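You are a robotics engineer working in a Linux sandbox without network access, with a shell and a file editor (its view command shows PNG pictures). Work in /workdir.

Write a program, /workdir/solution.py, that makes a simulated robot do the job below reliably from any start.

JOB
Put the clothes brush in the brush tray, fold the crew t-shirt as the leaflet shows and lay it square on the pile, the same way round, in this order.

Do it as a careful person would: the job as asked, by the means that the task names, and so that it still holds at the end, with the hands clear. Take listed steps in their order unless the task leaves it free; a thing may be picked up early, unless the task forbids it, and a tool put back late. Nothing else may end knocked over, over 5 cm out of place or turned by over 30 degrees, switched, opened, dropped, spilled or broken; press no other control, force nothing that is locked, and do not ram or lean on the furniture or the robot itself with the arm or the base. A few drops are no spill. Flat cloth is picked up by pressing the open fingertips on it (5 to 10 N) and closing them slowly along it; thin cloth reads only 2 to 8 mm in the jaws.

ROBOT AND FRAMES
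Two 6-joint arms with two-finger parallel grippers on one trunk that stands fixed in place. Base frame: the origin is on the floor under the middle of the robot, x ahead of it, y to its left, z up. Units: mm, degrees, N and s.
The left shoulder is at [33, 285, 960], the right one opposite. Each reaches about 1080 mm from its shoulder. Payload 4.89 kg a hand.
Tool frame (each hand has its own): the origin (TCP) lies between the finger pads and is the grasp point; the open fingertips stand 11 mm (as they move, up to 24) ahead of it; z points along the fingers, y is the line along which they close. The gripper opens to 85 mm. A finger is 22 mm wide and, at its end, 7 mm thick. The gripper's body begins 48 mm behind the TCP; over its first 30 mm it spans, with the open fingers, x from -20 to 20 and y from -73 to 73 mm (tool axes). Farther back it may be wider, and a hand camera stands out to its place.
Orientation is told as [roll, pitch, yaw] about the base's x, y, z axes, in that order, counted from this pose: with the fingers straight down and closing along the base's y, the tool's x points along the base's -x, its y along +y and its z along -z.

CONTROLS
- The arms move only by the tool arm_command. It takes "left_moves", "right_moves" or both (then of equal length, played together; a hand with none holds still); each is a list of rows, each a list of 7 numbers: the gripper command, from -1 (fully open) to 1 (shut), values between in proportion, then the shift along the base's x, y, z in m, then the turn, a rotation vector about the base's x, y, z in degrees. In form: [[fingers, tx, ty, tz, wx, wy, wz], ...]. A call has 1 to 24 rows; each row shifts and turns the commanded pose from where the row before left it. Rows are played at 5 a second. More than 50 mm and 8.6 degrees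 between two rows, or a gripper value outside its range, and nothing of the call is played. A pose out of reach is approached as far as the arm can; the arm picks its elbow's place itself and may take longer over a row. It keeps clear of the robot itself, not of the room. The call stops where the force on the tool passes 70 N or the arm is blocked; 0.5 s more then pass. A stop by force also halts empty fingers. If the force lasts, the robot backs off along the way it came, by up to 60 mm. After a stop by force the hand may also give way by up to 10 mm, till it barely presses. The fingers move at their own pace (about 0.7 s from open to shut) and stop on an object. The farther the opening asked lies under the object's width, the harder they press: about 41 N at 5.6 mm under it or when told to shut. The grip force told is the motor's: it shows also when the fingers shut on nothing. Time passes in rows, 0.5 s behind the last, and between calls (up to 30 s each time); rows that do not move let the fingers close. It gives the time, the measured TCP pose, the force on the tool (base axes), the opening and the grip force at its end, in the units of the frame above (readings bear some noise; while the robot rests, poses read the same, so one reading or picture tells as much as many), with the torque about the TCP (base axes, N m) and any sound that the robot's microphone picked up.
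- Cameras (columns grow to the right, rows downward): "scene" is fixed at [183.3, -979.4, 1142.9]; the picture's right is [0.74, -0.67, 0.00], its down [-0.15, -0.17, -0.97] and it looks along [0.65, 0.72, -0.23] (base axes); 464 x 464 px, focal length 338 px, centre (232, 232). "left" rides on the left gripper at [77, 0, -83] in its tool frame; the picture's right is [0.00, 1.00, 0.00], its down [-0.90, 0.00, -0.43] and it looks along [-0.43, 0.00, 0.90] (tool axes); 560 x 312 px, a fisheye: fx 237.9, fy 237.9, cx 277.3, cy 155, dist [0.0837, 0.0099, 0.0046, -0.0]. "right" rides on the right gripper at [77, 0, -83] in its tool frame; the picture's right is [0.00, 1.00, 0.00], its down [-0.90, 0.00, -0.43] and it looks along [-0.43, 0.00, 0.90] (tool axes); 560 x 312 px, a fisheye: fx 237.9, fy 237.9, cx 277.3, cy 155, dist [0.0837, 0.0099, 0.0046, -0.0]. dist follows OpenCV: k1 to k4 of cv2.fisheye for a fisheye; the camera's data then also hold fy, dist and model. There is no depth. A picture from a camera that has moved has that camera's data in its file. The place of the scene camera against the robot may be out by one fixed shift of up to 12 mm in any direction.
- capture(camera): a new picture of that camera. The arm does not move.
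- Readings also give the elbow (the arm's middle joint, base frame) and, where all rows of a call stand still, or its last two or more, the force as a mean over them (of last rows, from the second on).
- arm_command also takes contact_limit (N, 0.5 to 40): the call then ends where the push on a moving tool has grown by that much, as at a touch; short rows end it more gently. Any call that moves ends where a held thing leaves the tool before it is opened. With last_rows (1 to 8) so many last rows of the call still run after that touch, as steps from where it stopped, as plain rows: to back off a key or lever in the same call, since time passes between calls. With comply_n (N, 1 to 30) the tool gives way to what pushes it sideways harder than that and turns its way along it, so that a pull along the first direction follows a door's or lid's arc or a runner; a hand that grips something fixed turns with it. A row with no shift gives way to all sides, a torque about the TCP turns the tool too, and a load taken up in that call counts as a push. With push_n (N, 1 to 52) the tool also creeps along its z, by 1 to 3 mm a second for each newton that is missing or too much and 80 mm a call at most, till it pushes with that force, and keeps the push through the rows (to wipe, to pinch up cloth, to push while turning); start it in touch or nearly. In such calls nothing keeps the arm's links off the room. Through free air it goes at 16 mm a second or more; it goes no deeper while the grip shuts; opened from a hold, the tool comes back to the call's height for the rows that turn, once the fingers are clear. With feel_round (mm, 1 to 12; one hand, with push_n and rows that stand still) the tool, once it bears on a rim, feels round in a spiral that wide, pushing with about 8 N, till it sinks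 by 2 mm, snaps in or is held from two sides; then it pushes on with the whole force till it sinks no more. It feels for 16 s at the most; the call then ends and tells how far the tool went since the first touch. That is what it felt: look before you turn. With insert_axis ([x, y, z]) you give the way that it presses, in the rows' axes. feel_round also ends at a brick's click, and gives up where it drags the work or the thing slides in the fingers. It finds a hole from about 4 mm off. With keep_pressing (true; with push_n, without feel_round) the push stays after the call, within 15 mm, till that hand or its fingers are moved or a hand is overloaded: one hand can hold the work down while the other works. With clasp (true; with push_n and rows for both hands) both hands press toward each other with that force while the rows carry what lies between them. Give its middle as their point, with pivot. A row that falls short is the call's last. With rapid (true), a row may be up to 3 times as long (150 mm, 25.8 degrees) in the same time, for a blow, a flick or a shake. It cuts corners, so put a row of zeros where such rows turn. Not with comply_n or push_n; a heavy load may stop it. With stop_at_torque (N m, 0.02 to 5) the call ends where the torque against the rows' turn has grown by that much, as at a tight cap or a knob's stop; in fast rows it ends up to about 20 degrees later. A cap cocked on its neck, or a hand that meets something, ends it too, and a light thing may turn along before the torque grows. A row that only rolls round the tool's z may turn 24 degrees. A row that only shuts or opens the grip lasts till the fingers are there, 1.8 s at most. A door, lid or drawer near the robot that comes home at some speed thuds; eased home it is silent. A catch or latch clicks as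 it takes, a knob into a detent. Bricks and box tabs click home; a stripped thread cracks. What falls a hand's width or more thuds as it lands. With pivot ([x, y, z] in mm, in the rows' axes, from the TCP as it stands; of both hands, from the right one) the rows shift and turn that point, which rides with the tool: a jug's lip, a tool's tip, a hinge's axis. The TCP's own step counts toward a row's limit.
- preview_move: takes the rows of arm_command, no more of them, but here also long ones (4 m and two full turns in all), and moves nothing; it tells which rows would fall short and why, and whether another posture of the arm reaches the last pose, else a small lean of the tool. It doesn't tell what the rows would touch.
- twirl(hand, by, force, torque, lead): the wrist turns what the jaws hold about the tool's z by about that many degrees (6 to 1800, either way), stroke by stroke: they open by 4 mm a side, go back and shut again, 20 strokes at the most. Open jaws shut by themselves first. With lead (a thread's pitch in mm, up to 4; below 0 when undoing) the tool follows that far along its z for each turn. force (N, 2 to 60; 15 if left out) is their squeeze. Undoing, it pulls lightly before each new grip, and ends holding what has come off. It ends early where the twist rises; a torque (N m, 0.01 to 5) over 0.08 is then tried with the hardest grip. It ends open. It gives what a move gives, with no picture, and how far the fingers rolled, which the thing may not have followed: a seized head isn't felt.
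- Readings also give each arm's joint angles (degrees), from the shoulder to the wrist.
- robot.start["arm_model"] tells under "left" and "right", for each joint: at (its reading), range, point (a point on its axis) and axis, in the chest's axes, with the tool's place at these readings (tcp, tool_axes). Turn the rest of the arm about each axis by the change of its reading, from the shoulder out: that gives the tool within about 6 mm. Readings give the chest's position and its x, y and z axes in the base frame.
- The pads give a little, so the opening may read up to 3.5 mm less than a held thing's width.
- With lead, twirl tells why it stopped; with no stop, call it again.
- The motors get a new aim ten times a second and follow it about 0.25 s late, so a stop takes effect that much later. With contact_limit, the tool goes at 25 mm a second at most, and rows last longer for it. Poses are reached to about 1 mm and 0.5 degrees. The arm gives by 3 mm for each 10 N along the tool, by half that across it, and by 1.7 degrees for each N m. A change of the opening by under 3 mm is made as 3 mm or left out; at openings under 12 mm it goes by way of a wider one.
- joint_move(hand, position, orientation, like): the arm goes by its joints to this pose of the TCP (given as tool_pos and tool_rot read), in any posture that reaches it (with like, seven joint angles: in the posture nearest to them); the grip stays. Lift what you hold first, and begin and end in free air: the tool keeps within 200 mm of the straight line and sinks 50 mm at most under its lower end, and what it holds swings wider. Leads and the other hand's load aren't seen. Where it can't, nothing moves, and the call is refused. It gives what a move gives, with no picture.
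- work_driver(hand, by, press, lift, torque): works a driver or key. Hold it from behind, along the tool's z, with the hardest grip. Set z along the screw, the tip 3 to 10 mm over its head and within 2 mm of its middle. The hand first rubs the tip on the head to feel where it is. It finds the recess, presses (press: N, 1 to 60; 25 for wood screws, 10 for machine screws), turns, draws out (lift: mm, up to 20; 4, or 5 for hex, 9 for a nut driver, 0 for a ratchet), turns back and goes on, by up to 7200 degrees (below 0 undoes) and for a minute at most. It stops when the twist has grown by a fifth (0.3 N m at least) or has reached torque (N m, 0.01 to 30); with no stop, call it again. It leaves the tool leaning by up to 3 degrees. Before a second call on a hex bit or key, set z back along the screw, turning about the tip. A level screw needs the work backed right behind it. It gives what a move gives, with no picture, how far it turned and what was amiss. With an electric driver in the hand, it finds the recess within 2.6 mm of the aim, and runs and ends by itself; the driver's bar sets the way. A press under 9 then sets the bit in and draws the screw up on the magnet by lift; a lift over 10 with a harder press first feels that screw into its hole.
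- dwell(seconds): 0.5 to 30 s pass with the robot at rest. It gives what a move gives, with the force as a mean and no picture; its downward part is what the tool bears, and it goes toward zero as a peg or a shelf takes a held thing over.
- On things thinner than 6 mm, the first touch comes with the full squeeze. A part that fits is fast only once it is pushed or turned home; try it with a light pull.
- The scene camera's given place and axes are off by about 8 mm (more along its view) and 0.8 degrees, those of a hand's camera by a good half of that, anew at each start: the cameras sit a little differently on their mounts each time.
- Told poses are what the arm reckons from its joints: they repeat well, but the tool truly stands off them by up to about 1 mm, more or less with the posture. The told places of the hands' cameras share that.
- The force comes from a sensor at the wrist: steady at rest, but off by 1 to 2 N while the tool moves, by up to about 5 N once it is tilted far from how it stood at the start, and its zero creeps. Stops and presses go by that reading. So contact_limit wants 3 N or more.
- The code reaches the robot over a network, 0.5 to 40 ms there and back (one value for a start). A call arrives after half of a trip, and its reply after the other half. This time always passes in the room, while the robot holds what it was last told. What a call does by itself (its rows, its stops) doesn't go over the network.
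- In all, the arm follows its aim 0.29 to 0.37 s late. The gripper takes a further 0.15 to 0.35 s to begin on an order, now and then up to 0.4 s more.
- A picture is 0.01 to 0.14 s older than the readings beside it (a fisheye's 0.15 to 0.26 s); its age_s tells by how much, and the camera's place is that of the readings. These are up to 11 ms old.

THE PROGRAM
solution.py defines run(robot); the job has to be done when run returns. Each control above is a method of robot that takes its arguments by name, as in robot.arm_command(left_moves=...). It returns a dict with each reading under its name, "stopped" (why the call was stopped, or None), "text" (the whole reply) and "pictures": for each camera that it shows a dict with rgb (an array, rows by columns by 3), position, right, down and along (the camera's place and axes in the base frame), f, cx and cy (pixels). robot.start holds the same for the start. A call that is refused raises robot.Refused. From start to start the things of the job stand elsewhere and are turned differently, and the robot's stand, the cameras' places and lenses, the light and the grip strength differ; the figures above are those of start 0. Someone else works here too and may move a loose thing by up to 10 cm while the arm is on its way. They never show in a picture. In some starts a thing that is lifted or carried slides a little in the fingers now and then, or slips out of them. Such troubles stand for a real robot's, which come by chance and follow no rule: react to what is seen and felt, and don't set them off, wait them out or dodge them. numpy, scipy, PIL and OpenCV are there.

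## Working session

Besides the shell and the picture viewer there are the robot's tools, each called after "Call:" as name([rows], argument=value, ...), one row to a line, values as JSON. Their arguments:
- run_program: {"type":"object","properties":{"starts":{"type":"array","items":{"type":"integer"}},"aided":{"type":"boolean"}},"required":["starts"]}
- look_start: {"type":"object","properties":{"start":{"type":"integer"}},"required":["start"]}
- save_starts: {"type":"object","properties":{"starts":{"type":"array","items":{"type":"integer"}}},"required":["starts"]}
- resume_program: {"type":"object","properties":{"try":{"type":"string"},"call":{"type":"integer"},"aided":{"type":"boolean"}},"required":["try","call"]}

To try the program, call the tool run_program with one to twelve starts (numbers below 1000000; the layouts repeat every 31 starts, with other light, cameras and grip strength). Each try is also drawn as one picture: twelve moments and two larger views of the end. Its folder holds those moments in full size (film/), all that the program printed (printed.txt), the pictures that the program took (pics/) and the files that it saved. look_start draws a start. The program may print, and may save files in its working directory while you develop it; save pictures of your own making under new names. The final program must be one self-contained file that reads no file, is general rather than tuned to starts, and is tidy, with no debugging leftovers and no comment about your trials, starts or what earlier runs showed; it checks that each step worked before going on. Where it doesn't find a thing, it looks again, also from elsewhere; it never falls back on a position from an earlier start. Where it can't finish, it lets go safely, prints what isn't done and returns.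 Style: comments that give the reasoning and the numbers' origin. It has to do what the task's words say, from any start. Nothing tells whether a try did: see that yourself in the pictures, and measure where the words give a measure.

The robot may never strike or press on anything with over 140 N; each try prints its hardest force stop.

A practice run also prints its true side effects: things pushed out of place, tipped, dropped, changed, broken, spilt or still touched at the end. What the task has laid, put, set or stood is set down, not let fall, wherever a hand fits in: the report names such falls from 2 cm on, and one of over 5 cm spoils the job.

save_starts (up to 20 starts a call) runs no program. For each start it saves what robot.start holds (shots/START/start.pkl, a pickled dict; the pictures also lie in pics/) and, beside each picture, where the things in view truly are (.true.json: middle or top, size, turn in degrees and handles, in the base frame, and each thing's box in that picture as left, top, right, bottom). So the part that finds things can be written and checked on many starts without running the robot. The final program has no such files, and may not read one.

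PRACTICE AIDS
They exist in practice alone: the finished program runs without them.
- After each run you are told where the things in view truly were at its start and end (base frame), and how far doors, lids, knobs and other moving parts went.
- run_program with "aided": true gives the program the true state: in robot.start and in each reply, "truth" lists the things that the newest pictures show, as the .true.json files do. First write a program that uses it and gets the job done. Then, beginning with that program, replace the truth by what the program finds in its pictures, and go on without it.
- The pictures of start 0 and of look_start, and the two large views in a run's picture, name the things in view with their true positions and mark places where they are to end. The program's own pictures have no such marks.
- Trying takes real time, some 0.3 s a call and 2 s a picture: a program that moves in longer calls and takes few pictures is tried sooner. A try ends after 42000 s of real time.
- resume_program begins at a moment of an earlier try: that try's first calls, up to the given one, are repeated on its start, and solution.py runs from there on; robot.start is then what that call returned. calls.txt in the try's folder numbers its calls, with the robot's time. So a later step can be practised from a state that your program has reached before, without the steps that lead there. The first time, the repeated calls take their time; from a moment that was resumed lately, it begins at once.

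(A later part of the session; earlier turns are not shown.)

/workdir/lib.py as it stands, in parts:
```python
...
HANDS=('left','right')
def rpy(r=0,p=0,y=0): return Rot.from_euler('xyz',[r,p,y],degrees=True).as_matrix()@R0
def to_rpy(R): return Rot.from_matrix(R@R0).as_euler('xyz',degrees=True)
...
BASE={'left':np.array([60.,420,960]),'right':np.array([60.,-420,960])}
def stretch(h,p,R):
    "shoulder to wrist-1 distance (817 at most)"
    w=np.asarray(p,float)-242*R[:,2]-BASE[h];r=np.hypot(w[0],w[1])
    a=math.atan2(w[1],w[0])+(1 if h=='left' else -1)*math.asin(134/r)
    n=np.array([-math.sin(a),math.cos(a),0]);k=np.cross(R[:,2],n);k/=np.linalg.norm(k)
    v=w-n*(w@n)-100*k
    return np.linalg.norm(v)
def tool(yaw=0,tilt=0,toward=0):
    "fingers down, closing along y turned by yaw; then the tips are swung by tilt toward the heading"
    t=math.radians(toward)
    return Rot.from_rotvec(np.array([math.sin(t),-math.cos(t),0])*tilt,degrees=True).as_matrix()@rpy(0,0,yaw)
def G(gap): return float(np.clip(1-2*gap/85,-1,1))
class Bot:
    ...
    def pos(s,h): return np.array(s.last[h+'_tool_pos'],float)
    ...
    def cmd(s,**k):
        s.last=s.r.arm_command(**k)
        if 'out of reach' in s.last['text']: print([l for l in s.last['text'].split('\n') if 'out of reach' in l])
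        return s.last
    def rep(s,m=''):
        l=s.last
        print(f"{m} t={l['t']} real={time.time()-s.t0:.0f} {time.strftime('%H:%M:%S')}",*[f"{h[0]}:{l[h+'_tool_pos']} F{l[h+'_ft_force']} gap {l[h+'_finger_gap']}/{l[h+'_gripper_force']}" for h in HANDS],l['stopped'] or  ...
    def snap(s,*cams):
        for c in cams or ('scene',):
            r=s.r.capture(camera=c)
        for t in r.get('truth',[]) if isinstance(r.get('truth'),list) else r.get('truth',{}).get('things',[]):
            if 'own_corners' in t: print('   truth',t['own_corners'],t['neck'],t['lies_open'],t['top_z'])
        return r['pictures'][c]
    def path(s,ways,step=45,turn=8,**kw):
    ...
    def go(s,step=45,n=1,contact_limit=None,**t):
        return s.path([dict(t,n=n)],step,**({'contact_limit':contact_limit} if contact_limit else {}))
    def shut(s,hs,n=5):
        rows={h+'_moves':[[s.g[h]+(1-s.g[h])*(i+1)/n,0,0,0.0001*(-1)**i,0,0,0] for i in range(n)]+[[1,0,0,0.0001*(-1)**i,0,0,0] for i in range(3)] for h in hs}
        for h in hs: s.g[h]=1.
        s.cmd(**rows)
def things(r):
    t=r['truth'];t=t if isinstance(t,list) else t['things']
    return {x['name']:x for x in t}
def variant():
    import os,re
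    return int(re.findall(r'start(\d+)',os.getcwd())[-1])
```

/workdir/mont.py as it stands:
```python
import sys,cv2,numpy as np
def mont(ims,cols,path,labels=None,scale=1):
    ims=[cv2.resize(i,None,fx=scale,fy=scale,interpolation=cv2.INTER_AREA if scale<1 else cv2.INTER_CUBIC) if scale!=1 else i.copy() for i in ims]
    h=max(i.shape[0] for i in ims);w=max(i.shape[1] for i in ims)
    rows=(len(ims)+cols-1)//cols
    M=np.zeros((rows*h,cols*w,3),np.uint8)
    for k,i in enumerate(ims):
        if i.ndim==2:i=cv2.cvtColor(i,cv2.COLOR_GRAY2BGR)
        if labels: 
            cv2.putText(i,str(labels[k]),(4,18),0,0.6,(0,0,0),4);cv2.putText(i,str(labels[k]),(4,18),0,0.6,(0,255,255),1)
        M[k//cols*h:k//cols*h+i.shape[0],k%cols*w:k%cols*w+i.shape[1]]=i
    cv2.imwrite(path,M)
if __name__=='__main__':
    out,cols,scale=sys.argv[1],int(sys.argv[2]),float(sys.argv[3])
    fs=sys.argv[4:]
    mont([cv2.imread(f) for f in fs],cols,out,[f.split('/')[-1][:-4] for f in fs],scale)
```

Call:
run_program(starts=[0,7,18], aided=true)

```text
start 0: the program crashed; ended at 39 s after 18 calls; force stops 0; side effects: crew tee is still touched; picture: runs/007_start0/film.png
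truly, at the start (base frame, mm): clothes brush middle [821.0, -484.0, 796.0], turned -78.0 degrees; crew tray top [726.0, 347.0, 744.0], turned 8.0 degrees; orange crew t-shirt middle [845.0, 15.0, 749.0], its own corners (two of the hem, then the upper outer ends) [[927.0, -86.0, 775.0], [772.0, 81.0, 765.0], [892.0, -300.0, 741.0], [832.0, 367.0, 741.0]], the middle of its top edge [1032.0, 58.0, 742.0], 50% lying open; brush tray middle [726.0, 347.0, 751.0], turned 8.0 degrees
truly, at the end (base frame, mm): clothes brush middle [821.0, -454.0, 796.0], turned -79.0 degrees; crew tray top [726.0, 551.0, 744.0], turned 8.0 degrees; orange crew t-shirt middle [844.0, 7.0, 749.0], its own corners (two of the hem, then the upper outer ends) [[920.0, -95.0, 773.0], [770.0, 70.0, 758.0], [887.0, -298.0, 751.0], [839.0, 363.0, 741.0]], the middle of its top edge [1027.0, 47.0, 742.0], 49% lying open; folded crew t-shirt middle [833.0, -466.0, 769.0], turned -89.0 degrees; folded crew t-shirt middle [838.0, -473.0, 749.0], turned -92.0 degrees; shirt leaflet middle [1187.0, -507.0, 873.0], turned -81.0 degrees
ged t=9.1 real=47 23:36:07 l:[714.0, 639.1, 775.6] F[-0.2, -0.3, -0.9] gap 2.9/36.0 r:[834.9, -720.3, 830.7] F[0.0, -0.2, 0.5] gap 0.0/32.8 
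pile t=16.6 real=76 23:36:36 l:[713.9, 640.1, 860.4] F[-0.2, 0.0, -0.1] gap 28.1/0.0 r:[835.2, -616.3, 775.3] F[-0.3, -4.6, 6.5] gap 0.0/32.8 
[{'name': 'clothes brush', 'centre': [822.0, -450.0, 796.0], 'size': [42.0, 130.0, 33.0], 'yaw': -78.0, 'tilt': 0, 'foot_top_z': [779.0, 812.0]}, {'name': 'crew tray', 'top': [726.0, 551.0, 744.0], 'size': [89.0, 174.0], 'yaw': 8.0}, {'name': 'orange crew t-shirt', 'centre': [845.0, 15.0, 749.0], 'corners': [[871.0, -317.0, 742.0], [1051.0, 138.0, 742.0], [805.0, 370.0, 742.0], [650.0, -110.0, 742.0]], 'top_z': 811.0, 'own_corners': [[927.0, -86.0, 775.0], [772.0, 81.0, 765.0], [892.0, -300.0, 741.0], [832.0, 367.0, 741.0]], 'lies_open': 0.5, 'neck': [1032.0, 58.0, 742.0]}, {'name': 'brush tray', 'centre': [726.0, 551.0, 751.0], 'size': [95.0, 180.0, 22.0], 'yaw': 8.0, 'tilt': 0, 'foot_top_z': [740.0, 762.0]}, {'name': 'folded crew t-shirt', 'centre': [833.0, -462.0, 769.0], 'size': [286.0, 372.0, 20.0], 'yaw': -88.0, 'tilt': 0, 'foot_top_z': [760.0, 779.0]}, {'name': 'folded crew t-shirt', 'centre': [839.0, -469.0, 749.0], 'size': [286.0, 372.0, 20.0], 'yaw': -91.0, 'tilt': 0, 'foot_top_z': [736.0, 762.0]}, {'name': 'shirt leaflet', 'centre': [1187.0, -507.0, 873.0], 'size': [420.0, 193.0, 265.0], 'yaw': -81.0, 'tilt': 0, 'foot_top_z': [740.0, 1005.0]}]
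   truth [[927.0, -86.0, 775.0], [772.0, 81.0, 765.0], [892.0, -300.0, 741.0], [832.0, 367.0, 741.0]] [1032.0, 58.0, 742.0] 0.5 811.0
down t=26.6 real=124 23:37:24 l:[757.2, 69.0, 776.9] F[-0.1, -0.2, 1.0] gap 40.0/0.1 r:[868.0, -290.6, 764.4] F[-0.1, 0.7, 8.0] gap 40.0/0.9 
Traceback (most recent call last):
  File "solution.py", line 140, in run
    b.shut(HANDS)
    ~~~~~~^^^^^^^
  File "solution.py", line 106, in shut
    s.cmd(**rows)
    ~~~~~^^^^^^^^
  File "solution.py", line 70, in cmd
    s.last=s.r.arm_command(**k)
           ~~~~~~~~~~~~~~~^^^^^
Refused: the controller broke the call off; the robot may have moved

start 7: the program crashed; ended at 23 s after 12 calls; force stops 0; side effects: crew tee is still touched; picture: runs/007_start7/film.png
truly, at the start (base frame, mm): clothes brush middle [830.0, -501.0, 796.0], turned -73.0 degrees; crew tray top [720.0, 348.0, 744.0], turned 1.0 degrees; orange crew t-shirt middle [845.0, 15.0, 749.0], its own corners (two of the hem, then the upper outer ends) [[927.0, -86.0, 775.0], [772.0, 81.0, 765.0], [892.0, -300.0, 741.0], [832.0, 367.0, 741.0]], the middle of its top edge [1032.0, 58.0, 742.0], 50% lying open; brush tray middle [720.0, 348.0, 751.0], turned 1.0 degrees; folded crew t-shirt middle [842.0, -512.0, 769.0], turned -83.0 degrees; folded crew t-shirt middle [845.0, -501.0, 749.0], turned -86.0 degrees
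truly, at the end (base frame, mm): clothes brush middle [830.0, -501.0, 796.0], turned -73.0 degrees; crew tray top [719.0, 552.0, 744.0], turned 1.0 degrees; orange crew t-shirt middle [845.0, 15.0, 749.0], its own corners (two of the hem, then the upper outer ends) [[926.0, -83.0, 773.0], [772.0, 81.0, 765.0], [892.0, -300.0, 741.0], [832.0, 367.0, 741.0]], the middle of its top edge [1032.0, 58.0, 742.0], 50% lying open; brush tray middle [719.0, 552.0, 751.0], turned 1.0 degrees; folded crew t-shirt middle [845.0, -501.0, 749.0], turned -86.0 degrees; folded crew t-shirt middle [842.0, -512.0, 769.0], turned -83.0 degrees
/workdir/runs/007_start7
variant 2
dragged t=7.7 real=19 23:35:40 l:[718.5, 640.7, 775.9] F[-0.3, -0.2, -0.7] gap 2.7/34.3 r:[700.6, -299.0, 950.2] F[-0.2, 0.7, 0.3] gap 40.3/0.2 
   truth [[927.0, -86.0, 775.0], [772.0, 81.0, 765.0], [892.0, -300.0, 741.0], [832.0, 367.0, 741.0]] [1032.0, 58.0, 742.0] 0.5 811.0
R t=22.8 real=361 23:41:21 l:[999.6, 260.4, 859.8] F[-0.5, 0.6, -0.2] gap 39.9/0.1 r:[934.6, -84.9, 789.2] F[-1.0, 0.6, 0.6] gap 2.3/27.1 
   truth [[926.0, -83.0, 773.0], [772.0, 81.0, 765.0], [892.0, -300.0, 741.0], [832.0, 367.0, 741.0]] [1032.0, 58.0, 742.0] 0.5 806.0
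Traceback (most recent call last):
  File "solution.py", line 136, in run
    b.go(right=(R[0]+[-80,-60,120],None,None),left=(L[0]+up/2,None,None));b.go(left=(L[0],None,None),step=12);b.shut(['left'])
    ~~~~^^^^^^^^^^^^^^^^^^^^^^^^^^^^^^^^^^^^^^^^^^^^^^^^^^^^^^^^^^^^^^^^^
  File "solution.py", line 102, in go
    return s.path([dict(t,n=n)],step,**({'contact_limit':contact_limit} if contact_limit else {}))
           ~~~~~~^^^^^^^^^^^^^^^^^^^^^^^^^^^^^^^^^^^^^^^^^^^^^^^^^^^^^^^^^^^^^^^^^^^^^^^^^^^^^^^^^
  File "solution.py", line 91, in path
    dp=p-cur[h][0];dr=Rot.from_matrix(R@cur[h][1].T).as_rotvec(degrees=True)
       ~^~~~~~~~~~
ValueError: operands could not be broadcast together with shapes (6,) (3,)

start 18: the program crashed; ended at 28 s after 12 calls; force stops 0; side effects: crew tee is still touched; picture: runs/007_start18/film.png
truly, at the start (base frame, mm): clothes brush middle [852.0, -478.0, 796.0], turned -81.0 degrees; crew tray top [727.0, 351.0, 744.0], turned 7.0 degrees; orange crew t-shirt middle [845.0, 15.0, 749.0], its own corners (two of the hem, then the upper outer ends) [[927.0, -86.0, 775.0], [772.0, 81.0, 765.0], [892.0, -300.0, 741.0], [832.0, 367.0, 741.0]], the middle of its top edge [1032.0, 58.0, 742.0], 50% lying open; brush tray middle [727.0, 351.0, 751.0], turned 7.0 degrees
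truly, at the end (base frame, mm): clothes brush middle [852.0, -478.0, 796.0], turned -81.0 degrees; crew tray top [727.0, 553.0, 744.0], turned 7.0 degrees; orange crew t-shirt middle [846.0, 12.0, 749.0], its own corners (two of the hem, then the upper outer ends) [[924.0, -93.0, 774.0], [769.0, 71.0, 758.0], [907.0, -290.0, 742.0], [836.0, 364.0, 741.0]], the middle of its top edge [1028.0, 51.0, 742.0], 48% lying open; folded crew t-shirt middle [868.0, -490.0, 749.0], turned -94.0 degrees; folded crew t-shirt middle [863.0, -491.0, 769.0], turned -92.0 degrees; shirt leaflet middle [1220.0, -490.0, 873.0], turned -91.0 degrees
/workdir/runs/007_start18
variant 3
dragged t=8.3 real=38 23:35:59 l:[716.0, 640.1, 774.9] F[0.6, -0.5, -0.1] gap 2.9/18.4 r:[700.2, -299.8, 949.6] F[-0.4, -0.1, 0.3] gap 40.0/0.1 
   truth [[927.0, -86.0, 775.0], [772.0, 81.0, 765.0], [892.0, -300.0, 741.0], [832.0, 367.0, 741.0]] [1032.0, 58.0, 742.0] 0.5 811.0
down t=16.6 real=78 23:36:39 l:[757.1, 68.4, 777.7] F[0.2, 0.0, 1.5] gap 40.0/0.2 r:[955.2, -164.4, 766.5] F[-1.7, -0.8, 10.9] gap 40.7/1.8 
Traceback (most recent call last):
  File "solution.py", line 140, in run
    b.shut(HANDS)
    ~~~~~~^^^^^^^
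  File "solution.py", line 106, in shut
    s.cmd(**rows)
    ~~~~~^^^^^^^^
  File "solution.py", line 70, in cmd
    s.last=s.r.arm_command(**k)
           ~~~~~~~~~~~~~~~^^^^^
Refused: the controller broke the call off; the robot may have moved
```

```bash
cd /workdir; for s in 0 7 18; do cat runs/007_start$s/calls.txt | tr '\n' ';'; echo; ls -la --time-style=full-iso runs/007_start$s | awk '{print $7,$9}' | tr '\n' ' '; echo; done; python3 mont.py v/a.png 3 1 $(ls runs/007_start*/pics/*.png | grep -v 000_) runs/007_start0/film/11* runs/007_start18/film/11*
```

```text
1 3.4 s arm_command;2 4.4 s arm_command;3 6.7 s arm_command;4 9.1 s arm_command;5 11.6 s arm_command;6 12.6 s arm_command;7 13.6 s arm_command;8 16.6 s arm_command;9 17.8 s arm_command;10 17.8 s capture;11 19.1 s arm_command;12 21.5 s arm_command;13 24.5 s arm_command;14 24.5 s capture;15 24.6 s capture;16 25.6 s arm_command;17 26.6 s arm_command;
  23:50:10.825359767 . 23:35:20.865317222 .. 00:00:00.000000000 calls.txt 23:50:10.809359767 film 00:00:00.000000000 film.png 23:37:01.850214479 pics 23:47:04.109483243 printed.txt 23:35:19.805352560 solution.py 
1 2.5 s arm_command;2 3.7 s arm_command;3 6.0 s arm_command;4 7.7 s arm_command;5 9.2 s arm_command;6 10.3 s arm_command;7 13.3 s arm_command;8 13.3 s capture;9 13.3 s capture;10 14.9 s arm_command;11 22.8 s arm_command;12 22.8 s capture;
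  23:45:37.513346701 . 23:35:20.865317222 .. 00:00:00.000000000 calls.txt 23:45:37.505346701 film 00:00:00.000000000 film.png 23:41:25.060160081 pics 23:41:25.069334633 printed.txt 23:35:19.879275190 solution.py 
1 3.0 s arm_command;2 4.1 s arm_command;3 6.6 s arm_command;4 8.3 s arm_command;5 10.0 s arm_command;6 11.1 s arm_command;7 14.2 s arm_command;8 14.2 s capture;9 14.2 s capture;10 15.5 s arm_command;11 16.6 s arm_command;
  23:49:43.265358450 . 23:35:20.865317222 .. 00:00:00.000000000 calls.txt 23:49:43.257358450 film 00:00:00.000000000 film.png 23:36:14.305455031 pics 23:46:19.114492686 printed.txt 23:35:20.871782499 solution.py 
```

View /workdir/v/a.png

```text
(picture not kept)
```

```bash
cd /workdir
python3 - <<'E'
s=open('lib.py').read()
a=s.index("    def shut(");e=s.index("def things(")
s=s[:a]+'''    def shut(s,hs,n=1):
        for h in hs: s.g[h]=1.
        s.cmd(**{h+'_moves':[[1,0,0,0,0,0,0]]*n for h in hs})
'''+s[e:]
s+='''
def A(*v): return np.array(v,float)
def lean(h,p,yaw=0,most=795):
    d=np.asarray(p)[:2]-BASE[h][:2];hd=math.degrees(math.atan2(d[1],d[0]))+(8 if h=='left' else -8)
    for t in range(0,66,3):
        R=tool(yaw,t,hd)
        if stretch(h,p,R)<most: break
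    return R
'''
open('lib.py','w').write(s)
E
cat > mock.py <<'E'
import sys,os,pickle,json,runpy,numpy as np
from lib import *
class Refused(Exception):pass
class M:
    Refused=Refused
    def __init__(s,n):
        s.start=pickle.load(open(f'/workdir/shots/{n%31}/start.pkl','rb'));T={}
        for c in('scene','left','right'):
            for t in json.load(open(f'/workdir/shots/{n%31}/pics/000_{c}.true.json'))['things']:T[t['name']]=t
        s.start['truth']=list(T.values());s.l=dict(s.start);s.l['text']=''
    def capture(s,camera): return dict(s.l,pictures={camera:s.start['pictures'][camera]})
    def dwell(s,seconds): s.l['t']+=seconds;return dict(s.l)
    def arm_command(s,**k):
        n=0
        for h in HANDS:
            rows=k.get(h+'_moves')
            if rows is None: continue
            assert 1<=len(rows)<=24 and n in(0,len(rows));n=len(rows)
            p=np.array(s.l[h+'_tool_pos'],float);R=rpy(*s.l[h+'_tool_rot']);m=3 if k.get('rapid') else 1
            for r in rows:
                r=np.array(r,float);assert r.shape==(7,) and abs(r[0])<=1 and np.linalg.norm(r[1:4])<=.05*m and np.linalg.norm(r[4:])<=8.6*m,r
                p=p+r[1:4]*1000;R=Rot.from_rotvec(r[4:],degrees=True).as_matrix()@R
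                if stretch(h,p,R)>812: print('!!REACH',h,p.round(),round(stretch(h,p,R)))
            s.l[h+'_tool_pos']=p.round(1).tolist();s.l[h+'_tool_rot']=to_rpy(R).round(1).tolist();s.l[h+'_finger_gap']=max(2.3,round((1-r[0])*42.5,1))
        s.l['t']=round(s.l['t']+n*.2+.5,1);return dict(s.l)
for n in map(int,sys.argv[1:]):
    d=f'/tmp/mock/x_start{n}';os.makedirs(d,exist_ok=True);os.chdir(d);print('== start',n)
    runpy.run_path('/workdir/solution.py')['run'](M(n))
E
cat > main.py <<'E'
def run(robot):
    b=Bot(robot);T=things(robot.start)
    V={0:1,7:2,18:3,25:4,4:5,9:6,19:7,20:8}[variant()%31];print('variant',V)
    o=A(*T['orange crew t-shirt']['centre'])-A(845,15,749);dy=o[1]
    t=T['brush tray'];c=np.array(t['centre'][:2]);a=math.radians(t['yaw']);v=np.array([-math.sin(a),math.cos(a)]);w=c+v*88
    b.go(left=([*w,820],tool(t['yaw']),G(28)),right=([700,-300,950],tool(0),G(40)))
    b.go(left=([*w,773],None,None),step=25)
    b.shut(['left'])
    b.go(left=([w[0],650+dy,775],None,None),step=45)
    b.go(left=(None,None,G(28)))
    b.go(left=([w[0],650+dy,860],None,G(40)))
    hemA=(A(757,68,777),tool(0));hemB=(A(935,-85,789),tool(0,25,20))
    tipR=(A(868,-290,763),tool(0));tipL=(A(832,352,763),tool(0))
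    shL=(A(1000,205,763),tool(0,20,0));shR=(A(955,-165,763.5),tool(0,20,0))
    # left, right, span, left y, extra reach of left / right, yaws
    L,R,D,yr0,el,er,yl,yr={1:(hemA,tipR,520,-150,0,110,90,-90),2:(shL,hemB,630,-290,0,70,60,-30),3:(hemA,shR,590,-270,20,0,90,-90),
       4:(tipL,hemB,520,-290,110,0,90,-30),5:(tipL,tipR,740,-330,0,0,0,0),6:(hemA,tipR,520,-150,0,110,90,-90),7:(shL,hemB,630,-290,0,70,60,-30),
       8:(shL,shR,350,-150,0,0,0,0)}[V]
    L=(L[0]+o,L[1]);R=(R[0]+o,R[1]);yr0+=dy
    up=A(0,0,50)
    b.go(left=(L[0]+up+A(0,60,20),L[1],None),right=(R[0]+up+A(0,0,20),R[1],None))
    if R[0][2]>780:
        b.go(right=(R[0],None,None),step=30);b.shut(['right']);b.rep('R')
        b.go(right=(R[0]+A(-60,-40,70),None,None),left=(L[0]+up/2,None,None));b.go(left=(L[0],None,None),step=12);b.rep('down');b.shut(['left'])
    else:
        b.go(left=(L[0]+up,None,None),right=(R[0]+up/2,None,None))
        b.go(left=(L[0],None,None),right=(R[0],None,None),n=2);b.rep('down')
        b.shut(HANDS)
    b.rep('shut');b.snap('left','right')
    k=0 if V in(5,8) else 1
    b.go(left=(L[0]+A(-60,40*k,170),None,None),right=(R[0]+A(-80,-60*k,190),None,None));b.rep('lift')
    b.snap('left','right','scene')
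    b.go(left=([600,yr0+D-60,1150+el],tool(yl/2),None),right=([600,yr0+20,1150+er],tool(yr/2),None));b.rep('up');b.snap('scene')
    b.go(left=([450,yr0+D,1150+el],tool(yl),None),right=([450,yr0,1150+er],tool(yr),None),step=30);b.rep('hang');b.snap('left','right','scene')
    b.path([dict(left=([510+el*.3,yr0+D,800+el],None,None),right=([510+er*.3,yr0,800+er],None,None)),
            dict(left=([640+el,yr0+D,805],None,None),right=([640+er,yr0,805],None,None))]);b.rep('edge');b.snap('scene')
    X=(1020 if V!=8 else 1000)-max(el,er)
    pl,pr=A(X+el,yr0+D,775),A(X+er,yr0,775)
    b.go(left=(pl,lean('left',pl,yl),None),right=(pr,lean('right',pr,yr),None),step=35);b.rep('far');b.snap('scene')
    if V==6:   # straight into the first side fold
        b.path([dict(left=(pl+A(-60,0,70),None,None),right=(pr+A(-130,0,170),tool(yr),None)),dict(left=(pl+A(-170,0,10),tool(yl,-20),None),right=(pr+A(-420,0,10),tool(yr,-20),None))],step=35);b.rep('fold');b.snap('scene')
    if V==7:
        b.path([dict(right=(pr+A(-80,0,60),tool(yr),None)),dict(right=(pr+A(-160,0,10),tool(yr,-20),None))],step=30);b.rep('fold');b.snap('scene')
    b.go(left=(b.pos('left')+A(0,0,3),None,G(45)),right=(b.pos('right')+A(0,0,3),None,G(45)));b.rep('open')
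    b.go(left=(b.pos('left')+A(-10,10,90),None,None),right=(b.pos('right')+A(-10,-10,90),None,None));b.rep('let go')
    b.go(left=([740,260+dy,1130],tool(0,-15),-1),right=([740,-200,1130],tool(0,-15),-1));b.rep('look')
    b.snap('left','right','scene')
E
cat lib.py main.py > solution.py; python3 mock.py 0 7 18 25 4 9 19 20 | grep -E '==|!!|look|Error|Trace'
```

```text
== start 0
look t=29.1 real=0 00:02:07 l:[740.0, 260.0, 1130.0] F[0.0, 0.0, 0.0] gap 85.0/0.1 r:[740.0, -200.0, 1130.0] F[0.0, 0.0, 0.0] gap 85.0/0.0 
== start 7
look t=29.4 real=0 00:02:07 l:[740.0, 260.0, 1130.0] F[0.0, 0.0, 0.0] gap 85.0/0.1 r:[740.0, -200.0, 1130.0] F[0.0, 0.0, 0.0] gap 85.0/0.1 
== start 18
look t=28.4 real=0 00:02:07 l:[740.0, 260.0, 1130.0] F[0.0, 0.0, 0.0] gap 85.0/0.0 r:[740.0, -200.0, 1130.0] F[0.0, 0.0, 0.0] gap 85.0/0.0 
== start 25
look t=31.3 real=0 00:02:07 l:[740.0, 260.0, 1130.0] F[0.0, 0.0, 0.0] gap 85.0/0.1 r:[740.0, -200.0, 1130.0] F[0.0, 0.0, 0.0] gap 85.0/0.1 
== start 4
look t=26.8 real=0 00:02:07 l:[740.0, 310.0, 1130.0] F[0.0, 0.0, 0.0] gap 85.0/0.0 r:[740.0, -200.0, 1130.0] F[0.0, 0.0, 0.0] gap 85.0/0.1 
== start 9
look t=33.5 real=0 00:02:07 l:[740.0, 310.0, 1130.0] F[0.0, 0.0, 0.0] gap 85.0/0.0 r:[740.0, -200.0, 1130.0] F[0.0, 0.0, 0.0] gap 85.0/0.1 
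== start 19
look t=31.3 real=0 00:02:07 l:[740.0, 310.0, 1130.0] F[0.0, 0.0, 0.0] gap 85.0/0.0 r:[740.0, -200.0, 1130.0] F[0.0, 0.0, 0.0] gap 85.0/0.1 
== start 20
look t=27.4 real=0 00:02:07 l:[740.0, 310.0, 1130.0] F[0.0, 0.0, 0.0] gap 85.0/0.0 r:[740.0, -200.0, 1130.0] F[0.0, 0.0, 0.0] gap 85.0/0.0 
```

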